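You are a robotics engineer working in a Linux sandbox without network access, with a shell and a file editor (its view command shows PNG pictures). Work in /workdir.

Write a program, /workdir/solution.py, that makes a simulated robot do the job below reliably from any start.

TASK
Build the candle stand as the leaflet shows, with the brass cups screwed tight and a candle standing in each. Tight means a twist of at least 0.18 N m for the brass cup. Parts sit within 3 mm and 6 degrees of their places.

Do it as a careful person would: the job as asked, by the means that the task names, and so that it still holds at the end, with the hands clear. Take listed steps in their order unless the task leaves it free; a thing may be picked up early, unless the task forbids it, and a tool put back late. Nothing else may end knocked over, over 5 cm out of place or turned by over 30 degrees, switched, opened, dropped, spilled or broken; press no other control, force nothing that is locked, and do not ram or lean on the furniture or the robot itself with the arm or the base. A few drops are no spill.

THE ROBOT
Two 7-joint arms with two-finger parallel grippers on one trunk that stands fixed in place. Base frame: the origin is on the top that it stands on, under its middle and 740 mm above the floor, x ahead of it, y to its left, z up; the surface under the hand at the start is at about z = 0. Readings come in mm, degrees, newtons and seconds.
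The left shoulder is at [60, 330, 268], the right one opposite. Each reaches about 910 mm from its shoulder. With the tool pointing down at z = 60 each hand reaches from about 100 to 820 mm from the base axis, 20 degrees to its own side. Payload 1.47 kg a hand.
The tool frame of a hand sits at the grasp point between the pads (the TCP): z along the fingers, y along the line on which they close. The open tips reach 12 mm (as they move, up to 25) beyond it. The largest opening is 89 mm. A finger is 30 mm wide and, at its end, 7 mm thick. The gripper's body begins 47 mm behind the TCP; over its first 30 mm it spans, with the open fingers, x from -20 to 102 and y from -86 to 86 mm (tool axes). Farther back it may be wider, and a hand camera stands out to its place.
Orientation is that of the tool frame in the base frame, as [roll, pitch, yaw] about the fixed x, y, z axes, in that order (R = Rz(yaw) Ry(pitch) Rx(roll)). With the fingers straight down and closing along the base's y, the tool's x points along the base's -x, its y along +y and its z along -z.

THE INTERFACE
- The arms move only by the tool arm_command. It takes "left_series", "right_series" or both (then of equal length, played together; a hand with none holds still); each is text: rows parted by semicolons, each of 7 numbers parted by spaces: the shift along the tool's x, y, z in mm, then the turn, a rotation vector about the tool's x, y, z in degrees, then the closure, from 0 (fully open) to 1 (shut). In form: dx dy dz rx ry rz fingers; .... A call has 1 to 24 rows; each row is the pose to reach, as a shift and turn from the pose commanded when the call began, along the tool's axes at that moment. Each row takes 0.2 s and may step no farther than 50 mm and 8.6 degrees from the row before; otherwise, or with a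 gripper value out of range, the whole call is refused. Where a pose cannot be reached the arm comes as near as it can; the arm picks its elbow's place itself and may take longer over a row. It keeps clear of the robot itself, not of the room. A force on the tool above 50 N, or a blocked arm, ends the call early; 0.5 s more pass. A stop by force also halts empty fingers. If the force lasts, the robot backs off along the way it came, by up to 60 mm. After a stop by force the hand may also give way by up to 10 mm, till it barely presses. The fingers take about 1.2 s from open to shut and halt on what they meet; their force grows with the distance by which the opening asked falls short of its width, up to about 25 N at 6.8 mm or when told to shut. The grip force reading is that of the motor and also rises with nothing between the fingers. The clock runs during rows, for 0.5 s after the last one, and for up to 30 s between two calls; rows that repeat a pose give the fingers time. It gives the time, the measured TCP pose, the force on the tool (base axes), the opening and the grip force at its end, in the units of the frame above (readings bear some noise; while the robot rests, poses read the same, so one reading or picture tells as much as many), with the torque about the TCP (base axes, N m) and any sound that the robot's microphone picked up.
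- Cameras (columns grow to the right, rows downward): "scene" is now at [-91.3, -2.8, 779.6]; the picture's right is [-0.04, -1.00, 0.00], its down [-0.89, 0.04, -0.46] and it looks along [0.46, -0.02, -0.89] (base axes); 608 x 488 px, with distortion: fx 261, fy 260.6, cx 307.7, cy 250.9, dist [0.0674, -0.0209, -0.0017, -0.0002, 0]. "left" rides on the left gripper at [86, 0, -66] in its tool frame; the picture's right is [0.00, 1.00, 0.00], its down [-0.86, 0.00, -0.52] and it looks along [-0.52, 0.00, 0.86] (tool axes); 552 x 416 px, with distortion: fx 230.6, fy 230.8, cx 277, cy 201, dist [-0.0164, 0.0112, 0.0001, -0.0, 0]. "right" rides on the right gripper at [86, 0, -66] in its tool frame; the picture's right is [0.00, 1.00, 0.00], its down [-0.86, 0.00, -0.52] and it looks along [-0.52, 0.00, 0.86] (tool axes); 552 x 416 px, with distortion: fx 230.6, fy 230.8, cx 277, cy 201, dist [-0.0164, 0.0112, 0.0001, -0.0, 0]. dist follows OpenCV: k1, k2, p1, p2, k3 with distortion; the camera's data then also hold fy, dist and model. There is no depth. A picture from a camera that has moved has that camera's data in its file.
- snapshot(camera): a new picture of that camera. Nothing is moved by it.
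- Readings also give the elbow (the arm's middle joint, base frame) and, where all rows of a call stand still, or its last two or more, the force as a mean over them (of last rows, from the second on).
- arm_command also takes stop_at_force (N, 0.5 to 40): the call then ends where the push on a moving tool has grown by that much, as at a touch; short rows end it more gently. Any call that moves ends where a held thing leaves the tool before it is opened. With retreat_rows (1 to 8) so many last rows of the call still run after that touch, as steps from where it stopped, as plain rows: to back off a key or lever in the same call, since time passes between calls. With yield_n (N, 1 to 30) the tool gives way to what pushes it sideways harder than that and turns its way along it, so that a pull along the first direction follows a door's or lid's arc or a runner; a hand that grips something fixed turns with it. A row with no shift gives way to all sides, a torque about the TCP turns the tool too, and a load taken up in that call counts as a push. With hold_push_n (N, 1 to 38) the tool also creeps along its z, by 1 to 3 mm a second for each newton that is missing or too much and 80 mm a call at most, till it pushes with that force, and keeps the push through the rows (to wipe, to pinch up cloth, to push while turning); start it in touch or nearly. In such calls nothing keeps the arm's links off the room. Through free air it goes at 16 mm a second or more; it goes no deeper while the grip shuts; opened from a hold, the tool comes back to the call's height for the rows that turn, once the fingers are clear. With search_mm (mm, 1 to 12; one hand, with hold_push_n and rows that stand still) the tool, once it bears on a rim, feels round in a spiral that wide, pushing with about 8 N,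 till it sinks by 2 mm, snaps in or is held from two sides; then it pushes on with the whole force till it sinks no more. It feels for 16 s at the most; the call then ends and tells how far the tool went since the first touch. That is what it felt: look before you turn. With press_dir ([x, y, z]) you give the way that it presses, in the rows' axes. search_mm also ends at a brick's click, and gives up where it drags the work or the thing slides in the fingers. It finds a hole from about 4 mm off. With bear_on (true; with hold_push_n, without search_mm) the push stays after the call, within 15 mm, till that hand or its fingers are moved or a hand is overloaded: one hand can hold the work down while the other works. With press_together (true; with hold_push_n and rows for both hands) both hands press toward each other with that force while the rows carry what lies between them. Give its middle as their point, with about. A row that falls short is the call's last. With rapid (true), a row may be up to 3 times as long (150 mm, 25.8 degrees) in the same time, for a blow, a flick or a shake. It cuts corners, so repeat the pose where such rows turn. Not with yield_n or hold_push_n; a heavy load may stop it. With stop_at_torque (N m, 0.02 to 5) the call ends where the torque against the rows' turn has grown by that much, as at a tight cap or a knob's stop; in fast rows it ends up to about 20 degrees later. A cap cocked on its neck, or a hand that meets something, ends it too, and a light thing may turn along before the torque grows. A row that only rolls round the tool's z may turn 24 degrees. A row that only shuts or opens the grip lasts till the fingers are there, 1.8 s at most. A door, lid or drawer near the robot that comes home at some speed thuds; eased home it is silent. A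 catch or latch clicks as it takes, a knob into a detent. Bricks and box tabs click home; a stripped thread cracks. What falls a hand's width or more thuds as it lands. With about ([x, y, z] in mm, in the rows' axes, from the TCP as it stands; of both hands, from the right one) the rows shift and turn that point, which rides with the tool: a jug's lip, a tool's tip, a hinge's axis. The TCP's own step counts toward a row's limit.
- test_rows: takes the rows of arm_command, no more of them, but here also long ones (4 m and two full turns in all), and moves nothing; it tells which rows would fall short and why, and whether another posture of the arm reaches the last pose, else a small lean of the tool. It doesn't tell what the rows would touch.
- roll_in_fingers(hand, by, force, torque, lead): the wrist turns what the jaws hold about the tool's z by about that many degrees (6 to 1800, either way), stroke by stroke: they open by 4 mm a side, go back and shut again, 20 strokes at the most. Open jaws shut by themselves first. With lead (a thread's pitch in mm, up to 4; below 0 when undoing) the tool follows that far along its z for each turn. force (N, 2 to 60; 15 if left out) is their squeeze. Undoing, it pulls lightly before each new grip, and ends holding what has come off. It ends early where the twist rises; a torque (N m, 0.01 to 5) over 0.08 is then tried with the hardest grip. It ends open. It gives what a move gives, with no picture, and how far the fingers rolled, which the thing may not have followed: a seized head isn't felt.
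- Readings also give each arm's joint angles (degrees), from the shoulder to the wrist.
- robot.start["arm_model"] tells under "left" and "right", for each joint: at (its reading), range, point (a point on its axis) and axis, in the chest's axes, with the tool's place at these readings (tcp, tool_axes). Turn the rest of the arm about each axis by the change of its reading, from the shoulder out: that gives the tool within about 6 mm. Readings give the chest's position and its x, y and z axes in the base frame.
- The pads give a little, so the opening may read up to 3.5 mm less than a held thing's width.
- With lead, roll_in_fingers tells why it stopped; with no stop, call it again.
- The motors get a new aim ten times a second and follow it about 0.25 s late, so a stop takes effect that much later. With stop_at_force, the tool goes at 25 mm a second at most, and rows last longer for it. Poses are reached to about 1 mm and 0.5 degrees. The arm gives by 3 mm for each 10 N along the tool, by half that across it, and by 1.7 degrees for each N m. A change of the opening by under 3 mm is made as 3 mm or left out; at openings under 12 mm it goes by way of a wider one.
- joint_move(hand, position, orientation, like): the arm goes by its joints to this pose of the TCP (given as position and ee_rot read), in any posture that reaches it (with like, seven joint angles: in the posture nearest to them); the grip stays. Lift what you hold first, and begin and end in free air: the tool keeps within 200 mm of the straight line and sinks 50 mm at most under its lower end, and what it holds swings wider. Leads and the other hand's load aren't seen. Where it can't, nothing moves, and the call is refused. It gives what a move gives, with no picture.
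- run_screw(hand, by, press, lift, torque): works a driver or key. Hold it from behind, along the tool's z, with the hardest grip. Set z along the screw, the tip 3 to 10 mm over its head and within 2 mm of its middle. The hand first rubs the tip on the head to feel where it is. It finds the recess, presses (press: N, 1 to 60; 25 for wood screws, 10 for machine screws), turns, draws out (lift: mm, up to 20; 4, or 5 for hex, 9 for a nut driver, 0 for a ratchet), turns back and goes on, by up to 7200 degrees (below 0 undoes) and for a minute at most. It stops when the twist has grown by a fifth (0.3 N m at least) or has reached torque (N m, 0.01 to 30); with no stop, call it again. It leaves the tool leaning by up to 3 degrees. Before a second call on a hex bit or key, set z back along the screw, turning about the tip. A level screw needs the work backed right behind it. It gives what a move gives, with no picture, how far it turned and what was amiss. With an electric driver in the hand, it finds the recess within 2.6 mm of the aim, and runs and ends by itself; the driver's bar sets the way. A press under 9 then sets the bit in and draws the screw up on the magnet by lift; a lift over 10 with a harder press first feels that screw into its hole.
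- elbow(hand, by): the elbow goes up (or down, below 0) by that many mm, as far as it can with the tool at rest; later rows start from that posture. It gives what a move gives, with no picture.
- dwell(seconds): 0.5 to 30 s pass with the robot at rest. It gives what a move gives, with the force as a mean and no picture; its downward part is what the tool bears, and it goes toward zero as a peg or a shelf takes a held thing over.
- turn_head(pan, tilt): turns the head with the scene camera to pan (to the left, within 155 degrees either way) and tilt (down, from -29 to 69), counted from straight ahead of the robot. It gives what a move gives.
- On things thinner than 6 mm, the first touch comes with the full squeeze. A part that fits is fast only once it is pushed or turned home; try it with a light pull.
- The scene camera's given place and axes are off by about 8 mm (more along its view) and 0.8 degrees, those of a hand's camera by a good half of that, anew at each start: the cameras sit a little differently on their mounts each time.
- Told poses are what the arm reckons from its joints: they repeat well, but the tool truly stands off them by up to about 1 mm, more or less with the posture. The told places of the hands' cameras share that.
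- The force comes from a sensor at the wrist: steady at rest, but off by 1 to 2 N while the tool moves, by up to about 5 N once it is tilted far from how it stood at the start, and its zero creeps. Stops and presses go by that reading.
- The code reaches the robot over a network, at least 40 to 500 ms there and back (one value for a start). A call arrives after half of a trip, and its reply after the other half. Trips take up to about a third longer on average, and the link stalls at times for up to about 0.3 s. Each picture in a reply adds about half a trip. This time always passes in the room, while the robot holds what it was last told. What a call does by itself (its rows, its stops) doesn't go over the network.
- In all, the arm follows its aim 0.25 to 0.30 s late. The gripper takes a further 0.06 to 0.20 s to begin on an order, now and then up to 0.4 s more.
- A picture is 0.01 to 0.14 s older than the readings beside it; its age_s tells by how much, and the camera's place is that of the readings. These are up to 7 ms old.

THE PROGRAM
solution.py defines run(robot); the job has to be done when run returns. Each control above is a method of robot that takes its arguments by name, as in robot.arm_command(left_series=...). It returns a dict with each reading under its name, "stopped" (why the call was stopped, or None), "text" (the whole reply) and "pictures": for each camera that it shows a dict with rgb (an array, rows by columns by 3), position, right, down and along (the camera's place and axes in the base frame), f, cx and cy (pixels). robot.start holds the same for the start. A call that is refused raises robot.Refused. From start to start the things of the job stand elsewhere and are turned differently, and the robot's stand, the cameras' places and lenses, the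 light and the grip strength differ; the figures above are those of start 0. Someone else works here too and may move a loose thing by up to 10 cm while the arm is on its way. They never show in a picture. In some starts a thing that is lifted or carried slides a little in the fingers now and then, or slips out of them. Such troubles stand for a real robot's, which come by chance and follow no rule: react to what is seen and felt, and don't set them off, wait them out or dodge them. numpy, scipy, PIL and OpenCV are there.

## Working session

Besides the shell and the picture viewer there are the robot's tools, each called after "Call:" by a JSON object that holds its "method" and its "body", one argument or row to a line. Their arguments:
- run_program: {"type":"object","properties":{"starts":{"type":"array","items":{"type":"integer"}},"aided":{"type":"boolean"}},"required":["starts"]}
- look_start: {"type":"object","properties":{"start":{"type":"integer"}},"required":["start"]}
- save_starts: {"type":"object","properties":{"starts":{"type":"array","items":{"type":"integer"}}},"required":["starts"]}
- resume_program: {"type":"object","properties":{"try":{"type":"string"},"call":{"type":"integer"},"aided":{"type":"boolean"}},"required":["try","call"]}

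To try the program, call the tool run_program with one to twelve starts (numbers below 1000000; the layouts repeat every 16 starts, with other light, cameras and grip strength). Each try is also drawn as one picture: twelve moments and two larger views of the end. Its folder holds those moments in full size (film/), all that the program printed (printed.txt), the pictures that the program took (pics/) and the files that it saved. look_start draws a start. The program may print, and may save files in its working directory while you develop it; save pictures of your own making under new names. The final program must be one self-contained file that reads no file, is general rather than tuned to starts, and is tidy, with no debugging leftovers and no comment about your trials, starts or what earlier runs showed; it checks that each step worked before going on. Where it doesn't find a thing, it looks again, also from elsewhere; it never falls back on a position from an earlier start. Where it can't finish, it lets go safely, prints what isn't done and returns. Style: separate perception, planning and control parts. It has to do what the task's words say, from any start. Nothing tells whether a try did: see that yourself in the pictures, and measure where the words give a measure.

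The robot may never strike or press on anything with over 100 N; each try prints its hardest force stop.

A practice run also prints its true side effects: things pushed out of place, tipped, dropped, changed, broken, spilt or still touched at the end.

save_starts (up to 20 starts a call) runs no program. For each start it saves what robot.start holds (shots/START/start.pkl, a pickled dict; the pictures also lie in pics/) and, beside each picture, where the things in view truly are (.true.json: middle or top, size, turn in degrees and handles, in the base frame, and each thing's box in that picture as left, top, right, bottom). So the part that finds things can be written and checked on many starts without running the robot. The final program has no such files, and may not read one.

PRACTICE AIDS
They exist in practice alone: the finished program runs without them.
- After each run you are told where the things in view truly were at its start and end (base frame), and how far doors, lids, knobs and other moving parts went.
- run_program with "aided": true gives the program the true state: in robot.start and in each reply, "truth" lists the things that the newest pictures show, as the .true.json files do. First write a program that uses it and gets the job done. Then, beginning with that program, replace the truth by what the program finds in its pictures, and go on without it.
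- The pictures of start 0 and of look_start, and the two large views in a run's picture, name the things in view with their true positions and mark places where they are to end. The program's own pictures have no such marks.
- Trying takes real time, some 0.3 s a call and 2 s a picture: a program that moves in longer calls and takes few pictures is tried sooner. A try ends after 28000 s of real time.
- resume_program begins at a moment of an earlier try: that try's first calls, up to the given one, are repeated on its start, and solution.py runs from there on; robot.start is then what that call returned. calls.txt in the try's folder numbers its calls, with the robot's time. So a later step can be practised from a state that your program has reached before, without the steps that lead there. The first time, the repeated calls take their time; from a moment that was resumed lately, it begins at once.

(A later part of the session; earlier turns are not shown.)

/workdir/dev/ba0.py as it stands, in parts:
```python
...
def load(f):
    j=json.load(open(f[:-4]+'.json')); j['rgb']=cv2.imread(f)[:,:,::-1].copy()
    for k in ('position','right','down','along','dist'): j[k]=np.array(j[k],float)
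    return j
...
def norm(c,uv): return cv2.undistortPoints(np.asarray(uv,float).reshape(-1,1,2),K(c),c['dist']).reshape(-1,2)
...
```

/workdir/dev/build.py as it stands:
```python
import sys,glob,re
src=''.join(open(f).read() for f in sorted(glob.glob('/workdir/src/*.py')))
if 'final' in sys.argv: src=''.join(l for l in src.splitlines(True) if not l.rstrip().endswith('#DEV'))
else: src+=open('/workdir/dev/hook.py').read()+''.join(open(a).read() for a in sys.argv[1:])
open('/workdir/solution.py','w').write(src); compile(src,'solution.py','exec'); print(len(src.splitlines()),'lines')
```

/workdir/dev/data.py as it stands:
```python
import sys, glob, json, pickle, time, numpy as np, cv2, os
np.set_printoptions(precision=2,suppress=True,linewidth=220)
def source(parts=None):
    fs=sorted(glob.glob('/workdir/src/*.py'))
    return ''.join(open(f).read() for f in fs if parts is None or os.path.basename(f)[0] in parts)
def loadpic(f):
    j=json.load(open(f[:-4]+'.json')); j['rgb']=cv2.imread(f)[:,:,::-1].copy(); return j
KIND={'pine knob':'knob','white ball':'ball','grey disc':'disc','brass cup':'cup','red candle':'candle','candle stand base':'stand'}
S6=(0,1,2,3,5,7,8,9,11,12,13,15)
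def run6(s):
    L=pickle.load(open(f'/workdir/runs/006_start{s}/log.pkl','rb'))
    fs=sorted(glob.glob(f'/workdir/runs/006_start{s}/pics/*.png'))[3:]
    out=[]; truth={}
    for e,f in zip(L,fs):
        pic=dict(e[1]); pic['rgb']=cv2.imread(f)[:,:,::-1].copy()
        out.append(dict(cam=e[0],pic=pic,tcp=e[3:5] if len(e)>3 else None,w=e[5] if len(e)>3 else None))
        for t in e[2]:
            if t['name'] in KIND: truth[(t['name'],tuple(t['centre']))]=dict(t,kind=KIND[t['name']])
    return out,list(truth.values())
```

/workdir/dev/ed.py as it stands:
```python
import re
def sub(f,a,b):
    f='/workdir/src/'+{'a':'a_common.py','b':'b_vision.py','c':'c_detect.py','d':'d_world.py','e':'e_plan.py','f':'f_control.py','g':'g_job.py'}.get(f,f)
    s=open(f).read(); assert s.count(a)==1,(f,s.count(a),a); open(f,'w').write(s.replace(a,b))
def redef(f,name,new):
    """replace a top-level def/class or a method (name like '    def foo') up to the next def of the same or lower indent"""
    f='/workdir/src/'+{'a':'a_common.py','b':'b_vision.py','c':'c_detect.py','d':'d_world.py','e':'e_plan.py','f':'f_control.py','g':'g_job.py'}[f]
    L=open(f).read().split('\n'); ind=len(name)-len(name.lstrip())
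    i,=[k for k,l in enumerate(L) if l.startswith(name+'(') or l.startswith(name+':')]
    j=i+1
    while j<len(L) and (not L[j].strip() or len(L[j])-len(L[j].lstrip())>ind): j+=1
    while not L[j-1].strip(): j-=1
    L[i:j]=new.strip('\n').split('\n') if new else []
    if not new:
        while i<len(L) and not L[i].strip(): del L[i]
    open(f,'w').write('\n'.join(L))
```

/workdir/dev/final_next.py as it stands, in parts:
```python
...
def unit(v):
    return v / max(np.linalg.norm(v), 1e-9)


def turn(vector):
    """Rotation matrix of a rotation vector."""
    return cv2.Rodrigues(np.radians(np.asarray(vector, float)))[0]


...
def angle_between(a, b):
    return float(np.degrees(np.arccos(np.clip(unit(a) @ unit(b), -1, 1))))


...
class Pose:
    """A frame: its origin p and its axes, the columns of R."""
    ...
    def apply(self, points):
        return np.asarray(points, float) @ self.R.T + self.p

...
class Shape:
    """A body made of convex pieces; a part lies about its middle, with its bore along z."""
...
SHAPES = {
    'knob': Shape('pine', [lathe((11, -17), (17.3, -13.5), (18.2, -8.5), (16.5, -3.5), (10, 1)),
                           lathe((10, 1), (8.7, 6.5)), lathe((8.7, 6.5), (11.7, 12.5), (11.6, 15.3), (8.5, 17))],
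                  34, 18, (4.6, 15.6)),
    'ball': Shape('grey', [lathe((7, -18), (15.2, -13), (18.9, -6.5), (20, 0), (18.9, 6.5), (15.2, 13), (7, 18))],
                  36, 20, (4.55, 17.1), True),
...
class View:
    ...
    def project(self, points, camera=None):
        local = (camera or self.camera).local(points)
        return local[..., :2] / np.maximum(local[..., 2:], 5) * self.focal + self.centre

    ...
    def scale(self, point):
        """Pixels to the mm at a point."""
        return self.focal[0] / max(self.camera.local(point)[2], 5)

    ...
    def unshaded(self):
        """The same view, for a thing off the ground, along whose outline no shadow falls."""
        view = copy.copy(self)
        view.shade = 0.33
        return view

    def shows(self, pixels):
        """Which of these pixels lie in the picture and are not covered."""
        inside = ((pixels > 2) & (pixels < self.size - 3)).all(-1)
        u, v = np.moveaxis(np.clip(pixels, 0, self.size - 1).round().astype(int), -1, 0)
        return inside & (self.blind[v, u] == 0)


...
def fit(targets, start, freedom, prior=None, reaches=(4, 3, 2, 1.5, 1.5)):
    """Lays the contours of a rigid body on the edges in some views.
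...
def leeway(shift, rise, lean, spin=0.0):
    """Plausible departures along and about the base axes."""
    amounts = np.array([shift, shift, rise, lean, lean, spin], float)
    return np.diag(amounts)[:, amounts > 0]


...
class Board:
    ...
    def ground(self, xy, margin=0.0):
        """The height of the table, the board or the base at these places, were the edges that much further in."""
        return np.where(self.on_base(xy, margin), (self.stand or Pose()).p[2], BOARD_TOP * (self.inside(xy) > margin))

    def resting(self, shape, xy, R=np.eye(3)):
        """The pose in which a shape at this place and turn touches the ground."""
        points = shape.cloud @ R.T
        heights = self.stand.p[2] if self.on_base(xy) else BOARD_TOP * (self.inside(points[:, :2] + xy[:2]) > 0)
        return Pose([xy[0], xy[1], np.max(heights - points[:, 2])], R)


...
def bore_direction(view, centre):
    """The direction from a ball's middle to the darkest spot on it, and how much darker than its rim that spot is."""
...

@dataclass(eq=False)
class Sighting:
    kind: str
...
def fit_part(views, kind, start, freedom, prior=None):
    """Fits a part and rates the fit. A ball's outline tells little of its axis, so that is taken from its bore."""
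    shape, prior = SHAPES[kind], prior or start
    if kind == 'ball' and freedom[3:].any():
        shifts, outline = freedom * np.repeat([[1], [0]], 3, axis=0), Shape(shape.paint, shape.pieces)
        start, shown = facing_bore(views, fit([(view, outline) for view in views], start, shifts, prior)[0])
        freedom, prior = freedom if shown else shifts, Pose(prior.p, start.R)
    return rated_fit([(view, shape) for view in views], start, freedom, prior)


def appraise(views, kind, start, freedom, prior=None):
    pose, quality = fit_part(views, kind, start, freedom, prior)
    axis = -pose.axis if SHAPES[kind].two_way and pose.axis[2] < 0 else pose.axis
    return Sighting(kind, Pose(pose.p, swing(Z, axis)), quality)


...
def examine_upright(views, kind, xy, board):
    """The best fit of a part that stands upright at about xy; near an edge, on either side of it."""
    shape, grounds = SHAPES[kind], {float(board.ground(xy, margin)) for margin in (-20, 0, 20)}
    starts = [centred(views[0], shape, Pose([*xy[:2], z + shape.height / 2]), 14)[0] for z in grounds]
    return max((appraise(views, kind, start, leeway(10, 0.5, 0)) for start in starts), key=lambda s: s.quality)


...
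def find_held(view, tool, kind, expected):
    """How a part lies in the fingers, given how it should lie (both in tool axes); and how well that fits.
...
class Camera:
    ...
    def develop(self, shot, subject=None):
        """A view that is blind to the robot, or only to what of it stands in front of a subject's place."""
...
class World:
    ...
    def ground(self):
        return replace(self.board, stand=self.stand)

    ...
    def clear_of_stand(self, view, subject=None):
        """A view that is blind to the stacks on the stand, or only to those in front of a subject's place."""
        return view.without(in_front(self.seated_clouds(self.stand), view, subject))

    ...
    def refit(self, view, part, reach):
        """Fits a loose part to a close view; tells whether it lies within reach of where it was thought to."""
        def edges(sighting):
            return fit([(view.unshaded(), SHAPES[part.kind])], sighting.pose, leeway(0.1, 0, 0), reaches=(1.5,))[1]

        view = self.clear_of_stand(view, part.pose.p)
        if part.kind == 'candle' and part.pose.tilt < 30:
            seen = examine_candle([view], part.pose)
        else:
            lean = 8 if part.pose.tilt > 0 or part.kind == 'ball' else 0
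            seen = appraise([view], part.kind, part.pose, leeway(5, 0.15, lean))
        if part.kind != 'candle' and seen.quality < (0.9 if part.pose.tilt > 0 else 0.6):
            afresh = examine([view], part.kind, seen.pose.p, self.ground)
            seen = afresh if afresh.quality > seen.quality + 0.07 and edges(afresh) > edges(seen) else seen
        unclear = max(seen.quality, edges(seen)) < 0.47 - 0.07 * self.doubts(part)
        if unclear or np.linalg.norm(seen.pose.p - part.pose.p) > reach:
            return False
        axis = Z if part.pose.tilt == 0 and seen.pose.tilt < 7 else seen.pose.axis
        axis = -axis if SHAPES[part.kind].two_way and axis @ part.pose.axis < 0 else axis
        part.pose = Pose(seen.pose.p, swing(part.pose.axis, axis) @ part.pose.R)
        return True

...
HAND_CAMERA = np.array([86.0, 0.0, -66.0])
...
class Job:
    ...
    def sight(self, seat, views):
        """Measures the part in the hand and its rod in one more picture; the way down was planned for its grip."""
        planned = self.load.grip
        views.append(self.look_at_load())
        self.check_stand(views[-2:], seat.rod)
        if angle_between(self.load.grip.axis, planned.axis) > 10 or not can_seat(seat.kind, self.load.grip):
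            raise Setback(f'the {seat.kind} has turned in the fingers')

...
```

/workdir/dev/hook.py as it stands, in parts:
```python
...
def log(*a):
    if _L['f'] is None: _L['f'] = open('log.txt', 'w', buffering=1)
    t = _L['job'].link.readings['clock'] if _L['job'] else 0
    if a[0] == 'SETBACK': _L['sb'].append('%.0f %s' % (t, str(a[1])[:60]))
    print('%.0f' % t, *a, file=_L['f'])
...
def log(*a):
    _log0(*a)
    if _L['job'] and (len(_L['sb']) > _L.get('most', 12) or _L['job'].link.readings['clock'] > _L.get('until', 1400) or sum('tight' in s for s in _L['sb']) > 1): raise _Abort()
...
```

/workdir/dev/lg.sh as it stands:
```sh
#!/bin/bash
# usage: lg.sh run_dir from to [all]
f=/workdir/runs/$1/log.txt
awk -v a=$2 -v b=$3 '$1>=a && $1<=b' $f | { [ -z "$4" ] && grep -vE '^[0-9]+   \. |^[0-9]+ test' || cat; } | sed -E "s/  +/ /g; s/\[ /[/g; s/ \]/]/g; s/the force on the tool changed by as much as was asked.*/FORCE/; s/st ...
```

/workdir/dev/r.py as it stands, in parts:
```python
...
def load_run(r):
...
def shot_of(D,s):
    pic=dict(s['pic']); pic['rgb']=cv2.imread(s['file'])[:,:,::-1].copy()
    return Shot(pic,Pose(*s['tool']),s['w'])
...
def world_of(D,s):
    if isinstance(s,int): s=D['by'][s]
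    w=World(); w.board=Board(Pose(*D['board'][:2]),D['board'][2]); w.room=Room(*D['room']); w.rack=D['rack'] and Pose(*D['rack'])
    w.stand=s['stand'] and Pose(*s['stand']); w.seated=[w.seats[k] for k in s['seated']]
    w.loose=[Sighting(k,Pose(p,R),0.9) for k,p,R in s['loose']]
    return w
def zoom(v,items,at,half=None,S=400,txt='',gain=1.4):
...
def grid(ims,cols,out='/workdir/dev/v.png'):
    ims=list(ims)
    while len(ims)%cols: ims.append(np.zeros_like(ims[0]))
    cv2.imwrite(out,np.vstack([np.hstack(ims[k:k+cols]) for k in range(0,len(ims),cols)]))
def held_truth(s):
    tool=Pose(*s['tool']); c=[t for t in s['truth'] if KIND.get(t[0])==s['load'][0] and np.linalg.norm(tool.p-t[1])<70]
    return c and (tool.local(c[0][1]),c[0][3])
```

```bash
cd /workdir/dev; cat > z12.py <<'EOF'
from r import *
import r, collections; r.VERB=False
shape=SHAPES['ball']; outline=Shape('grey',shape.pieces); rolls=np.arange(-20,21,4)
runs=sorted(os.path.basename(os.path.dirname(f)) for f in glob.glob('/workdir/runs/0[1-3]*/shots.pkl'))
runs=[x for x in runs if x>='013'][int(sys.argv[1])::2]; held=[]; loose=[]
for run in runs:
    D=load_run(run)
    for s in D['shots']:
        if 'file' not in s or not s['stand'] or not D['board']: continue
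        tool=Pose(*s['tool']); cam=D['cam'][s['side']]
        if s['load'] and s['load'][0]=='ball':
            pose=tool@Pose(*s['load'][1:]); t=held_truth(s); eye=tool.apply(HAND_CAMERA)
            if not t or abs(unit(pose.p-eye)@pose.axis)>0.45 or pose.tilt>3 and pose.tilt<177: continue
            v=cam.develop(shot_of(D,s),tool.p).unshaded(); g,q=find_held(v,tool,'ball',Pose(*s['load'][1:])); pose=tool@g; sight=unit(pose.p-v.camera.p)
            out=[fit([(v,outline)],Pose(pose.p,turn(sight*a)@pose.R),leeway(2,2,0),reaches=(2,1.5,1.5))[1] for a in rolls]
            held.append((run,s['n'],min(t[1],180-t[1]),sight@pose.axis,out))
        elif not s['load']:
            w=world_of(D,s)
            for t in s['truth']:
                if t[0]!='white ball' or t[1][2]>40 or np.linalg.norm(np.array(t[1][:2])-tool.p[:2])>50 or tool.p[2]>260: continue
                c=np.array(t[1],float); tilt=min(t[3],180-t[3])
                if tilt<5 and (hash((run,s['n']))%4): continue
                v=w.clear_of_stand(cam.develop(shot_of(D,s),c),c)
                if not v.shows(v.project(c)): continue
                up=examine_upright([v],'ball',c,w.ground); le=appraise([v],'ball',up.pose,leeway(10,2.0,15),w.ground.resting(shape,up.pose.p,up.pose.R))
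                way,depth=bore_direction(v,le.pose.p)
                loose.append((run,s['n'],tilt,le.pose.tilt,up.quality,le.quality,depth,v.scale(c),angle_between(way,v.camera.p-c)))
pickle.dump((held,loose),open('z12_%s.pkl'%sys.argv[1],'wb'))
EOF
(python3 z12.py 0 & python3 z12.py 1; wait); python3 - <<'EOF'
import pickle,numpy as np
H=[];L=[]
for k in (0,1):
    h,l=pickle.load(open('/workdir/dev/z12_%d.pkl'%k,'rb')); H+=h; L+=l
rolls=np.arange(-20,21,4)
for run,n,T,c,out in sorted(H):
    out=np.array(out); k=(out-0.002*abs(rolls)).argmax(); print(run,n,'T',T,'c %.2f'%c,'roll',rolls[k],'gain %.2f q %.2f'%(out[k]-out[5],out[k]))
print(len(L))
for x in sorted(L):
    if x[2]>5 and x[5]<x[4]+0.02 or x[2]<=5 and x[3]>9: print(x[0],x[1],'T%d est %.0f up %.2f le %.2f depth %.2f scale %.1f view %.0f'%x[2:])
print(sum(x[2]>5 for x in L))
EOF
```

```text
013_start18 55 T 0 c -0.09 roll -4 gain 0.02 q 0.49
013_start22 55 T 0 c -0.28 roll 0 gain 0.00 q 0.60
013_start22 56 T 0 c -0.29 roll -4 gain 0.03 q 0.72
013_start22 57 T 0 c -0.29 roll 0 gain 0.00 q 0.78
013_start27 56 T 1 c -0.19 roll -4 gain 0.01 q 0.71
013_start27 57 T 1 c -0.19 roll -4 gain 0.02 q 0.68
013_start27 58 T 1 c -0.19 roll -4 gain 0.01 q 0.72
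013_start41 46 T 1 c -0.33 roll -4 gain 0.02 q 0.80
013_start41 47 T 1 c -0.33 roll -4 gain 0.02 q 0.78
013_start41 48 T 1 c -0.33 roll -12 gain 0.04 q 0.77
013_start41 61 T 2 c -0.20 roll -4 gain 0.02 q 0.74
013_start41 62 T 2 c -0.20 roll -4 gain 0.03 q 0.67
013_start41 63 T 2 c -0.20 roll -4 gain 0.03 q 0.69
014_start18 56 T 0 c -0.09 roll -4 gain 0.02 q 0.77
014_start18 57 T 0 c -0.09 roll -4 gain 0.04 q 0.71
014_start18 58 T 1 c -0.09 roll -4 gain 0.01 q 0.60
014_start23 53 T 0 c -0.11 roll 0 gain 0.00 q 0.61
014_start23 54 T 0 c -0.11 roll -4 gain 0.01 q 0.59
014_start23 55 T 1 c -0.11 roll 0 gain 0.00 q 0.69
014_start38 55 T 0 c -0.37 roll 4 gain 0.05 q 0.73
014_start38 56 T 0 c -0.37 roll 8 gain 0.03 q 0.71
014_start38 57 T 0 c -0.37 roll -20 gain 0.05 q 0.62
016_start43 90 T 8 c -0.12 roll 8 gain 0.08 q 0.64
016_start43 91 T 8 c -0.12 roll 8 gain 0.07 q 0.64
016_start43 92 T 8 c -0.13 roll 8 gain 0.07 q 0.63
016_start43 93 T 8 c -0.12 roll 8 gain 0.06 q 0.63
016_start43 94 T 8 c -0.12 roll 8 gain 0.04 q 0.63
016_start43 95 T 8 c -0.13 roll 8 gain 0.07 q 0.64
016_start48 64 T 1 c -0.02 roll 0 gain 0.00 q 0.35
016_start48 65 T 1 c -0.02 roll 0 gain 0.00 q 0.37
016_start48 66 T 1 c -0.01 roll -20 gain 0.05 q 0.44
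016_start50 66 T 0 c -0.13 roll 0 gain 0.00 q 0.75
016_start50 67 T 0 c -0.12 roll 0 gain 0.00 q 0.70
016_start50 68 T 0 c -0.12 roll 0 gain 0.00 q 0.72
016_start52 73 T 1 c -0.05 roll -4 gain 0.01 q 0.82
016_start52 74 T 1 c -0.05 roll 0 gain 0.00 q 0.77
016_start52 75 T 1 c -0.05 roll 0 gain 0.00 q 0.79
016_start54 61 T 0 c -0.36 roll -4 gain 0.03 q 0.77
016_start54 62 T 0 c -0.35 roll -4 gain 0.01 q 0.75
016_start54 63 T 0 c -0.36 roll -4 gain 0.01 q 0.73
016_start55 75 T 0 c -0.09 roll 0 gain 0.00 q 0.56
016_start55 76 T 0 c -0.09 roll -8 gain 0.02 q 0.58
016_start55 77 T 0 c -0.09 roll 4 gain 0.02 q 0.59
016_start58 62 T 40 c 0.31 roll 12 gain 0.08 q 0.79
016_start58 63 T 40 c 0.30 roll 12 gain 0.07 q 0.79
016_start58 64 T 40 c 0.31 roll 12 gain 0.07 q 0.77
016_start58 65 T 40 c 0.31 roll 12 gain 0.07 q 0.78
016_start58 66 T 40 c 0.31 roll 8 gain 0.05 q 0.75
016_start58 67 T 40 c 0.31 roll 8 gain 0.04 q 0.79
016_start58 71 T 1 c -0.19 roll 8 gain 0.02 q 0.44
016_start58 72 T 1 c -0.19 roll 8 gain 0.04 q 0.46
016_start58 73 T 1 c -0.19 roll 0 gain 0.00 q 0.51
017_start66 53 T 0 c -0.10 roll -4 gain 0.02 q 0.80
017_start66 54 T 0 c -0.10 roll -4 gain 0.01 q 0.77
017_start66 55 T 0 c -0.10 roll 0 gain 0.00 q 0.74
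017_start70 55 T 0 c -0.35 roll -16 gain 0.05 q 0.78
017_start70 56 T 0 c -0.34 roll 0 gain 0.00 q 0.80
017_start70 57 T 0 c -0.35 roll 0 gain 0.00 q 0.73
017_start71 53 T 0 c -0.09 roll -8 gain 0.02 q 0.57
017_start71 54 T 0 c -0.09 roll -8 gain 0.08 q 0.59
017_start71 55 T 1 c -0.09 roll 0 gain 0.00 q 0.63
017_start73 43 T 1 c -0.33 roll 0 gain 0.00 q 0.79
017_start73 44 T 1 c -0.33 roll 0 gain 0.00 q 0.75
017_start73 45 T 5 c -0.32 roll -12 gain 0.03 q 0.75
017_start73 59 T 2 c 0.06 roll 0 gain 0.00 q 0.87
017_start73 60 T 2 c 0.06 roll 0 gain 0.00 q 0.86
017_start73 61 T 2 c 0.06 roll 0 gain 0.00 q 0.83
017_start75 58 T 6 c -0.22 roll 8 gain 0.07 q 0.64
017_start75 59 T 25 c -0.22 roll -4 gain 0.01 q 0.68
017_start75 60 T 25 c -0.22 roll -20 gain 0.05 q 0.71
017_start75 61 T 24 c -0.22 roll -20 gain 0.06 q 0.71
017_start75 62 T 19 c -0.22 roll 0 gain 0.00 q 0.71
017_start75 63 T 15 c -0.22 roll 0 gain 0.00 q 0.75
017_start75 64 T 10 c -0.22 roll 0 gain 0.00 q 0.80
019_start87 55 T 0 c -0.11 roll 0 gain 0.00 q 0.61
019_start87 56 T 0 c -0.11 roll 0 gain 0.00 q 0.60
019_start87 57 T 0 c -0.11 roll 0 gain 0.00 q 0.70
023_start91 58 T 5 c -0.11 roll 4 gain 0.02 q 0.68
023_start91 59 T 5 c -0.11 roll 4 gain 0.03 q 0.66
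023_start91 60 T 6 c -0.11 roll 4 gain 0.02 q 0.68
024_start98 57 T 0 c -0.13 roll -4 gain 0.03 q 0.75
024_start98 58 T 0 c -0.13 roll 0 gain 0.00 q 0.73
024_start98 59 T 0 c -0.13 roll 0 gain 0.00 q 0.68
033_start107 53 T 80 c -0.09 roll -4 gain 0.02 q 0.68
033_start107 54 T 80 c -0.09 roll 0 gain 0.00 q 0.61
033_start107 55 T 80 c -0.09 roll -4 gain 0.01 q 0.61
033_start107 56 T 80 c -0.10 roll 12 gain 0.04 q 0.61
033_start107 57 T 80 c -0.09 roll 0 gain 0.00 q 0.58
033_start107 58 T 80 c 0.64 roll -16 gain 0.06 q 0.88
033_start107 61 T 12 c -0.07 roll -16 gain 0.11 q 0.77
033_start107 62 T 12 c -0.07 roll -12 gain 0.14 q 0.74
033_start107 63 T 12 c -0.08 roll -16 gain 0.12 q 0.79
033_start107 64 T 10 c -0.06 roll -8 gain 0.10 q 0.69
033_start107 65 T 10 c -0.06 roll -8 gain 0.07 q 0.68
033_start107 66 T 10 c -0.04 roll -8 gain 0.10 q 0.70
033_start107 67 T 13 c -0.04 roll -12 gain 0.07 q 0.69
033_start107 68 T 13 c -0.03 roll -8 gain 0.09 q 0.67
033_start107 69 T 13 c -0.03 roll -8 gain 0.07 q 0.72
033_start107 73 T 13 c 0.04 roll -12 gain 0.10 q 0.80
033_start107 74 T 13 c 0.04 roll -12 gain 0.10 q 0.76
033_start107 75 T 13 c 0.04 roll -16 gain 0.10 q 0.76
033_start107 76 T 13 c 0.04 roll -16 gain 0.09 q 0.77
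033_start107 77 T 13 c 0.04 roll -20 gain 0.10 q 0.77
033_start107 78 T 13 c 0.04 roll -12 gain 0.06 q 0.73
033_start210 55 T 0 c -0.24 roll -4 gain 0.02 q 0.61
033_start210 56 T 0 c -0.24 roll -4 gain 0.02 q 0.66
033_start210 57 T 1 c -0.24 roll -4 gain 0.01 q 0.66
033_start217 43 T 1 c -0.35 roll -4 gain 0.03 q 0.78
033_start217 44 T 1 c -0.35 roll 0 gain 0.00 q 0.78
033_start217 45 T 1 c -0.35 roll 4 gain 0.02 q 0.79
033_start217 60 T 1 c 0.25 roll 0 gain 0.00 q 0.62
033_start217 61 T 1 c 0.25 roll 0 gain 0.00 q 0.63
033_start217 62 T 1 c 0.25 roll 0 gain 0.00 q 0.61
170
013_start41 57 T80 est 49 up 0.72 le 0.64 depth 0.05 scale 1.5 view 69
014_start43 51 T80 est 64 up 0.72 le 0.72 depth 0.03 scale 1.1 view 17
014_start43 65 T80 est 64 up 0.71 le 0.72 depth 0.04 scale 1.1 view 13
017_start73 54 T80 est 42 up 0.73 le 0.69 depth 0.04 scale 1.6 view 47
017_start75 54 T80 est 75 up 0.62 le 0.58 depth 0.41 scale 1.7 view 67
023_start91 51 T80 est 67 up 0.70 le 0.72 depth 0.03 scale 1.1 view 19
033_start107 51 T80 est 47 up 0.75 le 0.74 depth 0.05 scale 1.5 view 41
033_start107 52 T80 est 78 up 0.67 le 0.60 depth 0.64 scale 1.8 view 75
70
```

```bash
cd /workdir/dev; python3 - <<'EOF'
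from ed import *
sub('c','''@dataclass(eq=False)
class Sighting:''','''def squared_to_ends(view, pose):
    """A lying ball's pose, turned about the line of sight to suit its flat ends where a close view shows them."""
    sight, outline = unit(pose.p - view.camera.p), replace(SHAPES['ball'], bore=None)
    if pose.tilt < 20 or abs(sight @ pose.axis) > 0.25 or view.scale(pose.p) < 1.2:
        return pose

    def merit(roll):
        turned = Pose(pose.p, turn(sight * roll) @ pose.R)
        return fit([(view, outline)], turned, leeway(2, 2, 0), reaches=(2, 1.5, 1.5))[1] - 0.002 * abs(roll)

    return Pose(pose.p, turn(sight * max(range(-20, 21, 4), key=merit)) @ pose.R)


@dataclass(eq=False)
class Sighting:''')
sub('c',"shifts, outline = freedom * np.repeat([[1], [0]], 3, axis=0), Shape(shape.paint, shape.pieces)","shifts, outline = freedom * np.repeat([[1], [0]], 3, axis=0), replace(shape, bore=None)")
sub('d','''            seen = afresh if afresh.quality > seen.quality + 0.07 and edges(afresh) > edges(seen) else seen
''','''            telling = part.kind != 'ball' or np.linalg.norm(afresh.pose.p - seen.pose.p) > 4
            if telling and afresh.quality > seen.quality + 0.07 and edges(afresh) > edges(seen):
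                seen = afresh
        if part.kind == 'ball':
            seen.pose = squared_to_ends(view, seen.pose)
''')
EOF
cat > z13.py <<'EOF'
from r import *
import r, collections; r.VERB=False
runs=sorted(os.path.basename(os.path.dirname(f)) for f in glob.glob('/workdir/runs/0[1-3]*/shots.pkl'))
ims=[]
for run in [x for x in runs if x>='013']:
    D=load_run(run)
    for i,s in enumerate(D['shots']):
        if 'file' not in s or not s['stand'] or not D['board'] or s['load']: continue
        tool=Pose(*s['tool']); cam=D['cam'][s['side']]; w=world_of(D,s)
        for p in w.loose:
            if p.kind!='ball' or p.pose.tilt<20 or np.linalg.norm(p.pose.p-tool.p)>80: continue
            v=cam.develop(shot_of(D,s),p.pose.p); before=p.pose
            seen=appraise([w.clear_of_stand(v,before.p)],'ball',before,leeway(5,0.15,8)).pose
            ok=w.refit(v,p,6); a=angle_between(seen.axis,p.pose.axis); a=min(a,180-a)
            nxt=D['shots'][i+1] if i+1<len(D['shots']) else None; t=nxt and nxt['load'] and held_truth(nxt)
            c=unit(seen.p-v.camera.p)@seen.axis
            print(run,s['n'],ok,'tilt %.0f/%.0f/%.0f c %.2f rolled %.0f'%(before.tilt,seen.tilt,p.pose.tilt,c,a),'held T',t and min(t[1],180-t[1]))
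            if abs(c)<0.25: ims.append(zoom(v,[(SHAPES['ball'],p.pose)],p.pose.p,S=260,half=26*v.scale(p.pose.p),txt='%s %d roll %.0f'%(run[:3]+run[9:],s['n'],a),gain=1.2))
grid(ims[:20],5)
EOF
python3 z13.py
```

```text
013_start27 52 True tilt 81/81/81 c -0.01 rolled 0 held T 81
013_start27 55 True tilt 60/60/60 c -0.28 rolled 0 held T 1
013_start28 57 True tilt 37/39/39 c -0.94 rolled 0 held T 2
013_start41 57 True tilt 80/80/80 c -0.02 rolled 0 held T 80
013_start41 60 True tilt 80/80/80 c -0.19 rolled 4 held T 2
014_start32 52 True tilt 36/38/38 c -0.72 rolled 0 held T 1
014_start43 52 True tilt 54/77/77 c 0.26 rolled 0 held T None
014_start43 66 True tilt 54/78/78 c 0.26 rolled 0 held T None
016_start43 86 True tilt 54/78/78 c 0.22 rolled 0 held T 79
016_start43 89 True tilt 80/80/80 c -0.14 rolled 4 held T 8
016_start48 49 True tilt 37/37/37 c -0.72 rolled 0 held T 1
016_start48 61 True tilt 70/79/101 c -0.57 rolled 0 held T None
016_start48 63 True tilt 101/79/101 c -0.07 rolled 0 held T 1
016_start52 72 True tilt 37/37/37 c -0.33 rolled 0 held T 1
016_start56 88 True tilt 37/38/38 c -0.92 rolled 0 held T 1
016_start58 61 True tilt 80/80/80 c 0.16 rolled 4 held T 40
016_start58 70 True tilt 37/37/37 c -0.41 rolled 0 held T 1
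017_start64 55 True tilt 36/37/37 c -0.72 rolled 0 held T 1
017_start64 67 True tilt 80/80/80 c -0.96 rolled 0 held T 0
017_start73 54 True tilt 79/79/79 c -0.11 rolled 0 held T 80
017_start73 58 True tilt 79/79/79 c -0.02 rolled 0 held T 2
017_start75 52 True tilt 54/79/79 c 0.26 rolled 0 held T None
017_start75 54 True tilt 59/76/76 c 0.26 rolled 0 held T 80
017_start75 57 True tilt 80/80/80 c 0.09 rolled 4 held T 6
023_start91 52 True tilt 53/53/53 c 0.15 rolled 0 held T 80
023_start91 55 True tilt 80/80/80 c -0.04 rolled 4 held T None
023_start91 57 True tilt 80/80/80 c -0.13 rolled 4 held T 5
033_start107 52 True tilt 81/81/81 c 0.36 rolled 0 held T 80
033_start107 60 True tilt 80/80/80 c -0.11 rolled 12 held T 12
033_start107 72 True tilt 84/84/84 c -0.01 rolled 8 held T 13
033_start217 55 True tilt 80/80/80 c -0.11 rolled 0 held T 80
033_start217 59 True tilt 59/59/59 c 0.01 rolled 0 held T 1
```

View /workdir/dev/v.png

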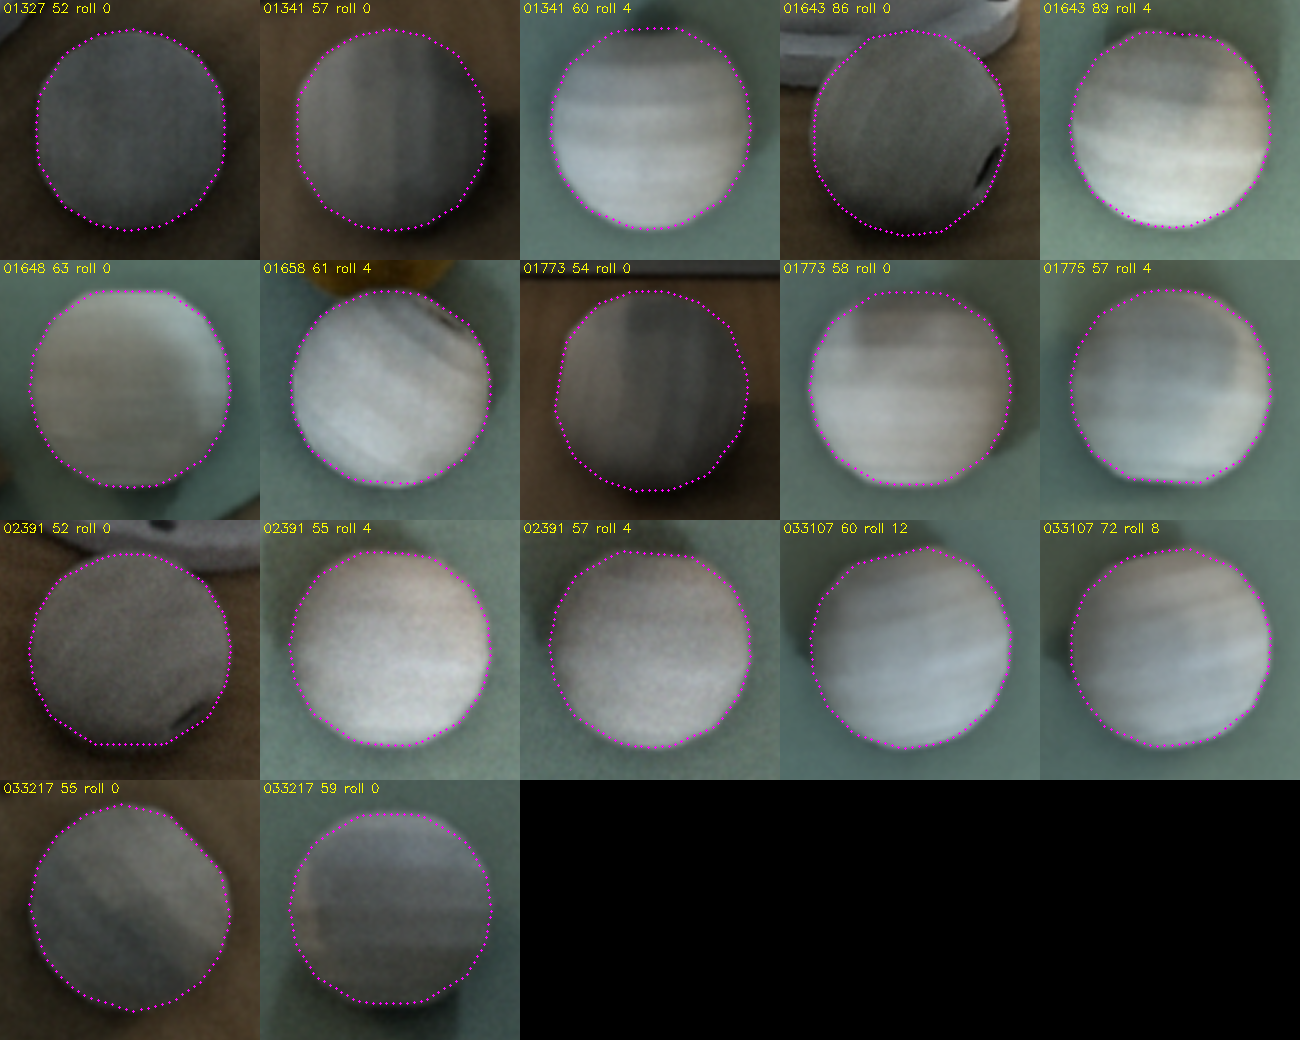

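```bash
cd /workdir/dev; python3 - <<'EOF'
from ed import *
sub('c',"reaches=(2, 1.5, 1.5))[1] - 0.002 * abs(roll)","reaches=(2, 1.5, 1.5))[1] - 0.008 * abs(roll) ** 0.5")
sub('c',"range(-20, 21, 4), key=merit","range(-45, 46, 3), key=merit")
EOF
python3 z13.py | grep -v "c -0.[3-9]"
```

```text
013_start27 52 True tilt 81/81/81 c -0.01 rolled 0 held T 81
013_start27 55 True tilt 60/60/60 c -0.28 rolled 0 held T 1
013_start41 57 True tilt 80/80/80 c -0.02 rolled 0 held T 80
013_start41 60 True tilt 80/80/80 c -0.19 rolled 0 held T 2
014_start43 52 True tilt 54/77/77 c 0.26 rolled 0 held T None
014_start43 66 True tilt 54/78/78 c 0.26 rolled 0 held T None
016_start43 86 True tilt 54/78/78 c 0.22 rolled 0 held T 79
016_start43 89 True tilt 80/80/80 c -0.14 rolled 6 held T 8
016_start48 63 True tilt 101/79/101 c -0.07 rolled 0 held T 1
016_start58 61 True tilt 80/80/81 c 0.16 rolled 21 held T 40
017_start73 54 True tilt 79/79/79 c -0.11 rolled 0 held T 80
017_start73 58 True tilt 79/79/79 c -0.02 rolled 0 held T 2
017_start75 52 True tilt 54/79/79 c 0.26 rolled 0 held T None
017_start75 54 True tilt 59/76/76 c 0.26 rolled 0 held T 80
017_start75 57 True tilt 80/80/80 c 0.09 rolled 3 held T 6
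023_start91 52 True tilt 53/53/53 c 0.15 rolled 0 held T 80
023_start91 55 True tilt 80/80/80 c -0.04 rolled 0 held T None
023_start91 57 True tilt 80/80/80 c -0.13 rolled 3 held T 5
033_start107 52 True tilt 81/81/81 c 0.36 rolled 0 held T 80
033_start107 60 True tilt 80/80/80 c -0.11 rolled 12 held T 12
033_start107 72 True tilt 84/84/84 c -0.01 rolled 9 held T 13
033_start217 55 True tilt 80/80/80 c -0.11 rolled 0 held T 80
033_start217 59 True tilt 59/59/59 c 0.01 rolled 0 held T 1
```

```bash
cd /workdir; dev/lg.sh 033_start218 228 262 | grep -v " track "; echo; dev/lg.sh 033_start210 138 160| grep -v " track "; echo; dev/lg.sh 033_start211 134 156| grep -v " track "; dev/lg.sh 033_start211 315 340| grep -v " track "; echo;  dev/lg.sh 033_start218 0 45 all | head -24
```

```text
237 pic 41 r base[228, 26, 83] y94 T0 ball[427, -322, 27] y72 T0
237 refit ball [426.8 -321.9 26.7] [0.5 -0.3 -0.] tilt 0/0 e 1.00 q 1.00
240 pic 42 r base[228, 26, 83] y94 T0 ball[429, -357, 27] y69 T2
240 refit ball [426.9 -322.2 26.7] [0.1 -0.3 -0.] tilt 0/80 e 0.04 q 0.02
240 noticed ball [428.4 -349.2 26.6] tilt 0 q 0.97
240 SETBACK the ball is not where it was
242 FETCH ball [428.4 -349.2 26.6] tilt 0 right cost 1.8 lean 0 pitch 0 [0. 0. 9.7] 
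249 pic 43 r base[228, 26, 83] y94 T0
249 refit ball [428.4 -349.2 26.6] [0. 0. 0.] tilt 0/72 e 0.00 q 0.00
249 noticed ball [432.4 -410.9 26.9] tilt 0 q 1.00
249 SETBACK the ball is not where it was
249 FETCH ball [432.4 -410.9 26.9] tilt 0 right cost 1.3 lean 0 pitch 0 [0. 0. 9.7] 
259 pic 44 r base[228, 26, 83] y94 T0 ball[433, -411, 27] y69 T0
259 refit ball [432.6 -410.8 26.9] [0.2 0.1 -0.] tilt 0/1 e 1.00 q 1.00
261 pic 45 r base[228, 26, 83] y94 T0 ball[433, -411, 27] y69 T0
261 refit ball [432.8 -411. 26.8] [0.2 -0.1 -0.] tilt 0/1 e 0.98 q 0.97

143 pic 27 r base[302, -74, 83] y-90 T0 knob[248, 158, 26] y-179 T0
143 refit knob [247.9 158.6 25.9] [0.1 -0.9 -0.] tilt 0/0 e 0.98 q 0.98
147 pic 28 r base[302, -74, 83] y-90 T0
147 refit knob [248. 158.8 25.9] [0.1 0.2 -0.] tilt 0/0 e 0.00 q 0.00
147 noticed knob [339.7 150.1 25.6] tilt 0 q 0.90
147 SETBACK the knob is not where it was
149 FETCH knob [339.7 150.1 25.6] tilt 0 right cost 0.9 lean 0 pitch 0 [0. 0. 9.6] 
151 pic 29 r base[302, -74, 83] y-90 T0 knob[340, 150, 26] y-179 T0
151 refit knob [339.6 150.6 25.6] [-0.2 0.5 -0.] tilt 0/0 e 0.99 q 0.99
154 pic 30 r base[302, -74, 83] y-90 T0 knob[340, 150, 26] y-179 T0
154 refit knob [339.7 150.2 25.6] [0.1 -0.4 -0.] tilt 0/0 e 0.94 q 0.94

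140 pic 27 r base[305, -105, 83] y-7 T0 knob[100, 43, 17] y153 T0
140 refit knob [100. 42.1 17.1] [-0.6 -0.4 -0.] tilt 0/0 e 0.94 q 0.95
143 pic 28 r base[305, -105, 83] y-7 T0
143 refit knob [104.3 41.6 17.1] [4.4 -0.5 -0.] tilt 0/0 e 0.14 q 0.00
143 SETBACK the knob is not where it was
145 pic 29 r base[305, -105, 83] y-7 T0
145 best q 0.50 None
145 noticed knob [117.7 -37. 16.9] tilt 0 q 0.98
145 FETCH knob [117.7 -37. 16.9] tilt 0 left cost 7.4 lean 7 pitch 7 [-1.1 0. 10.7] 
154 pic 30 l base[305, -105, 83] y-7 T0 knob[118, -35, 17] y155 T0
154 refit knob [119. -35.5 16.9] [1.3 1.5 -0.] tilt 0/0 e 0.99 q 0.99
316 lower: rest 0.1 of 64.5 False
319 pic 59 r base[305, -105, 83] y-8 T0 ball[305, -104, 109] y-21 T0 disc[306, -104, 81] y-21 T0 knob[305, -104, 54] y151 T0
319 rod-check ball on the middle rod q 0.78 h -0.3
319 best q 0.78 -0.32122327382555266
319 SEATED ball on the middle rod -0.3
319 FETCH disc [205.7 -353.5 18.9] tilt 29 right cost 11.2 lean 16 pitch 45 [-0. 0. 18.7] 
323 pic 60 r base[305, -105, 83] y-8 T0 disc[205, -354, 17] y60 T29
323 refit disc [204.6 -354.4 18.9] [-1.1 -0.9 0.] tilt 29/27 e 0.98 q 0.98
325 pic 61 r base[305, -105, 83] y-8 T0 disc[205, -354, 17] y60 T29
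325 refit disc [206.3 -354.7 18.9] [1.7 -0.2 -0.] tilt 27/30 e 0.97 q 0.97
325 SETBACK something is in the way of the disc
327 FETCH disc [206.3 -354.7 18.9] tilt 30 right cost 11.8 lean 30 pitch 60 [8. 0. 8.7] 
332 pic 62 r base[305, -105, 83] y-8 T0 disc[205, -354, 17] y60 T29
332 refit disc [205.9 -354.8 18.9] [-0.4 -0.1 0.] tilt 30/30 e 0.95 q 0.98
334 pic 63 r base[305, -105, 83] y-8 T0 disc[205, -354, 17] y60 T29
334 refit disc [206.7 -354.8 18.8] [0.8 -0. -0.1] tilt 30/30 e 0.95 q 0.83

4 . 1 joint r [450.4, -400.0, 449.9] w 88.9 F [0.2, 0.0, -0.1] q [-8 -11 -2 92 0 99 -10] 
6 . 2 joint l [500.2, 233.4, 291.5] w 88.9 F [0.0, 0.4, 0.1] q [55 31 -66 83 30 112 107] 
8 . 3 joint l [470.2, 69.7, 320.6] w 88.9 F [0.1, -0.1, 0.1] q [35 1 -2 100 0 79 32] 
8 pic 3 l base[194, 25, 82] y138 T3
10 . 5 joint l [330.0, 110.1, 290.1] w 88.9 F [0.0, -0.6, 0.3] q [39 -35 2 141 -4 62 22] 
10 pic 4 l base[194, 25, 82] y138 T3
13 . 7 joint l [469.4, 329.4, 319.5] w 88.9 F [0.1, 0.1, 0.0] q [0 -14 0 116 0 77 0] 
13 pic 5 l base[194, 25, 82] y138 T3
16 . 9 joint l [400.1, 230.1, 299.8] w 88.9 F [0.2, 0.2, 0.2] q [15 -24 1 129 0 76 86] 
16 pic 6 l base[194, 25, 82] y138 T3
19 . 11 joint l [399.9, 229.9, 260.0] w 88.9 F [-0.3, 0.1, 0.2] q [17 -24 0 134 0 69 146] 
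19 pic 7 l base[194, 25, 82] y138 T3
24 . 13 joint l [400.1, 230.1, 259.7] w 88.9 F [0.3, -0.1, 0.2] q [17 -24 -1 135 0 69 -73] 
24 pic 8 l base[194, 25, 82] y138 T3
27 . 15 joint l [449.9, 400.9, 450.2] w 88.9 F [0.2, 0.1, 0.3] q [-6 -11 -4 92 -1 99 -9] 
29 . 16 joint r [469.5, -69.6, 320.1] w 88.9 F [0.0, 0.4, 0.1] q [24 1 9 101 0 78 32] 
29 pic 9 r base[194, 25, 82] y138 T3
31 . 18 joint r [329.6, -110.1, 410.1] w 88.9 F [0.0, 0.5, 0.0] q [41 -33 1 120 -4 81 22] 
31 pic 10 r base[194, 25, 82] y138 T3
33 . 20 joint r [470.6, -330.9, 319.7] w 88.9 F [0.2, 0.4, 0.3] q [0 -14 0 116 0 77 0] 
33 pic 11 r base[194, 25, 82] y138 T3
36 . 22 joint r [399.4, -230.4, 299.8] w 88.9 F [0.2, 0.4, 0.0] q [15 -24 2 129 0 76 86] 
36 pic 12 r base[194, 25, 82] y138 T3
38 . 24 joint r [399.8, -229.8, 259.8] w 88.9 F [0.0, 0.3, 0.3] q [17 -24 0 134 0 69 146] 
```

```bash
cd /workdir; python3 dev/build.py final && cp solution.py dev/final_034.py && cp -r src src_034 && awk 'length>120' solution.py | wc -l; python3 -m pyflakes solution.py 2>&1 | head; grep -c "log(" solution.py
```

```text
2428 lines
0
python3.13: No module named pyflakes
1
```

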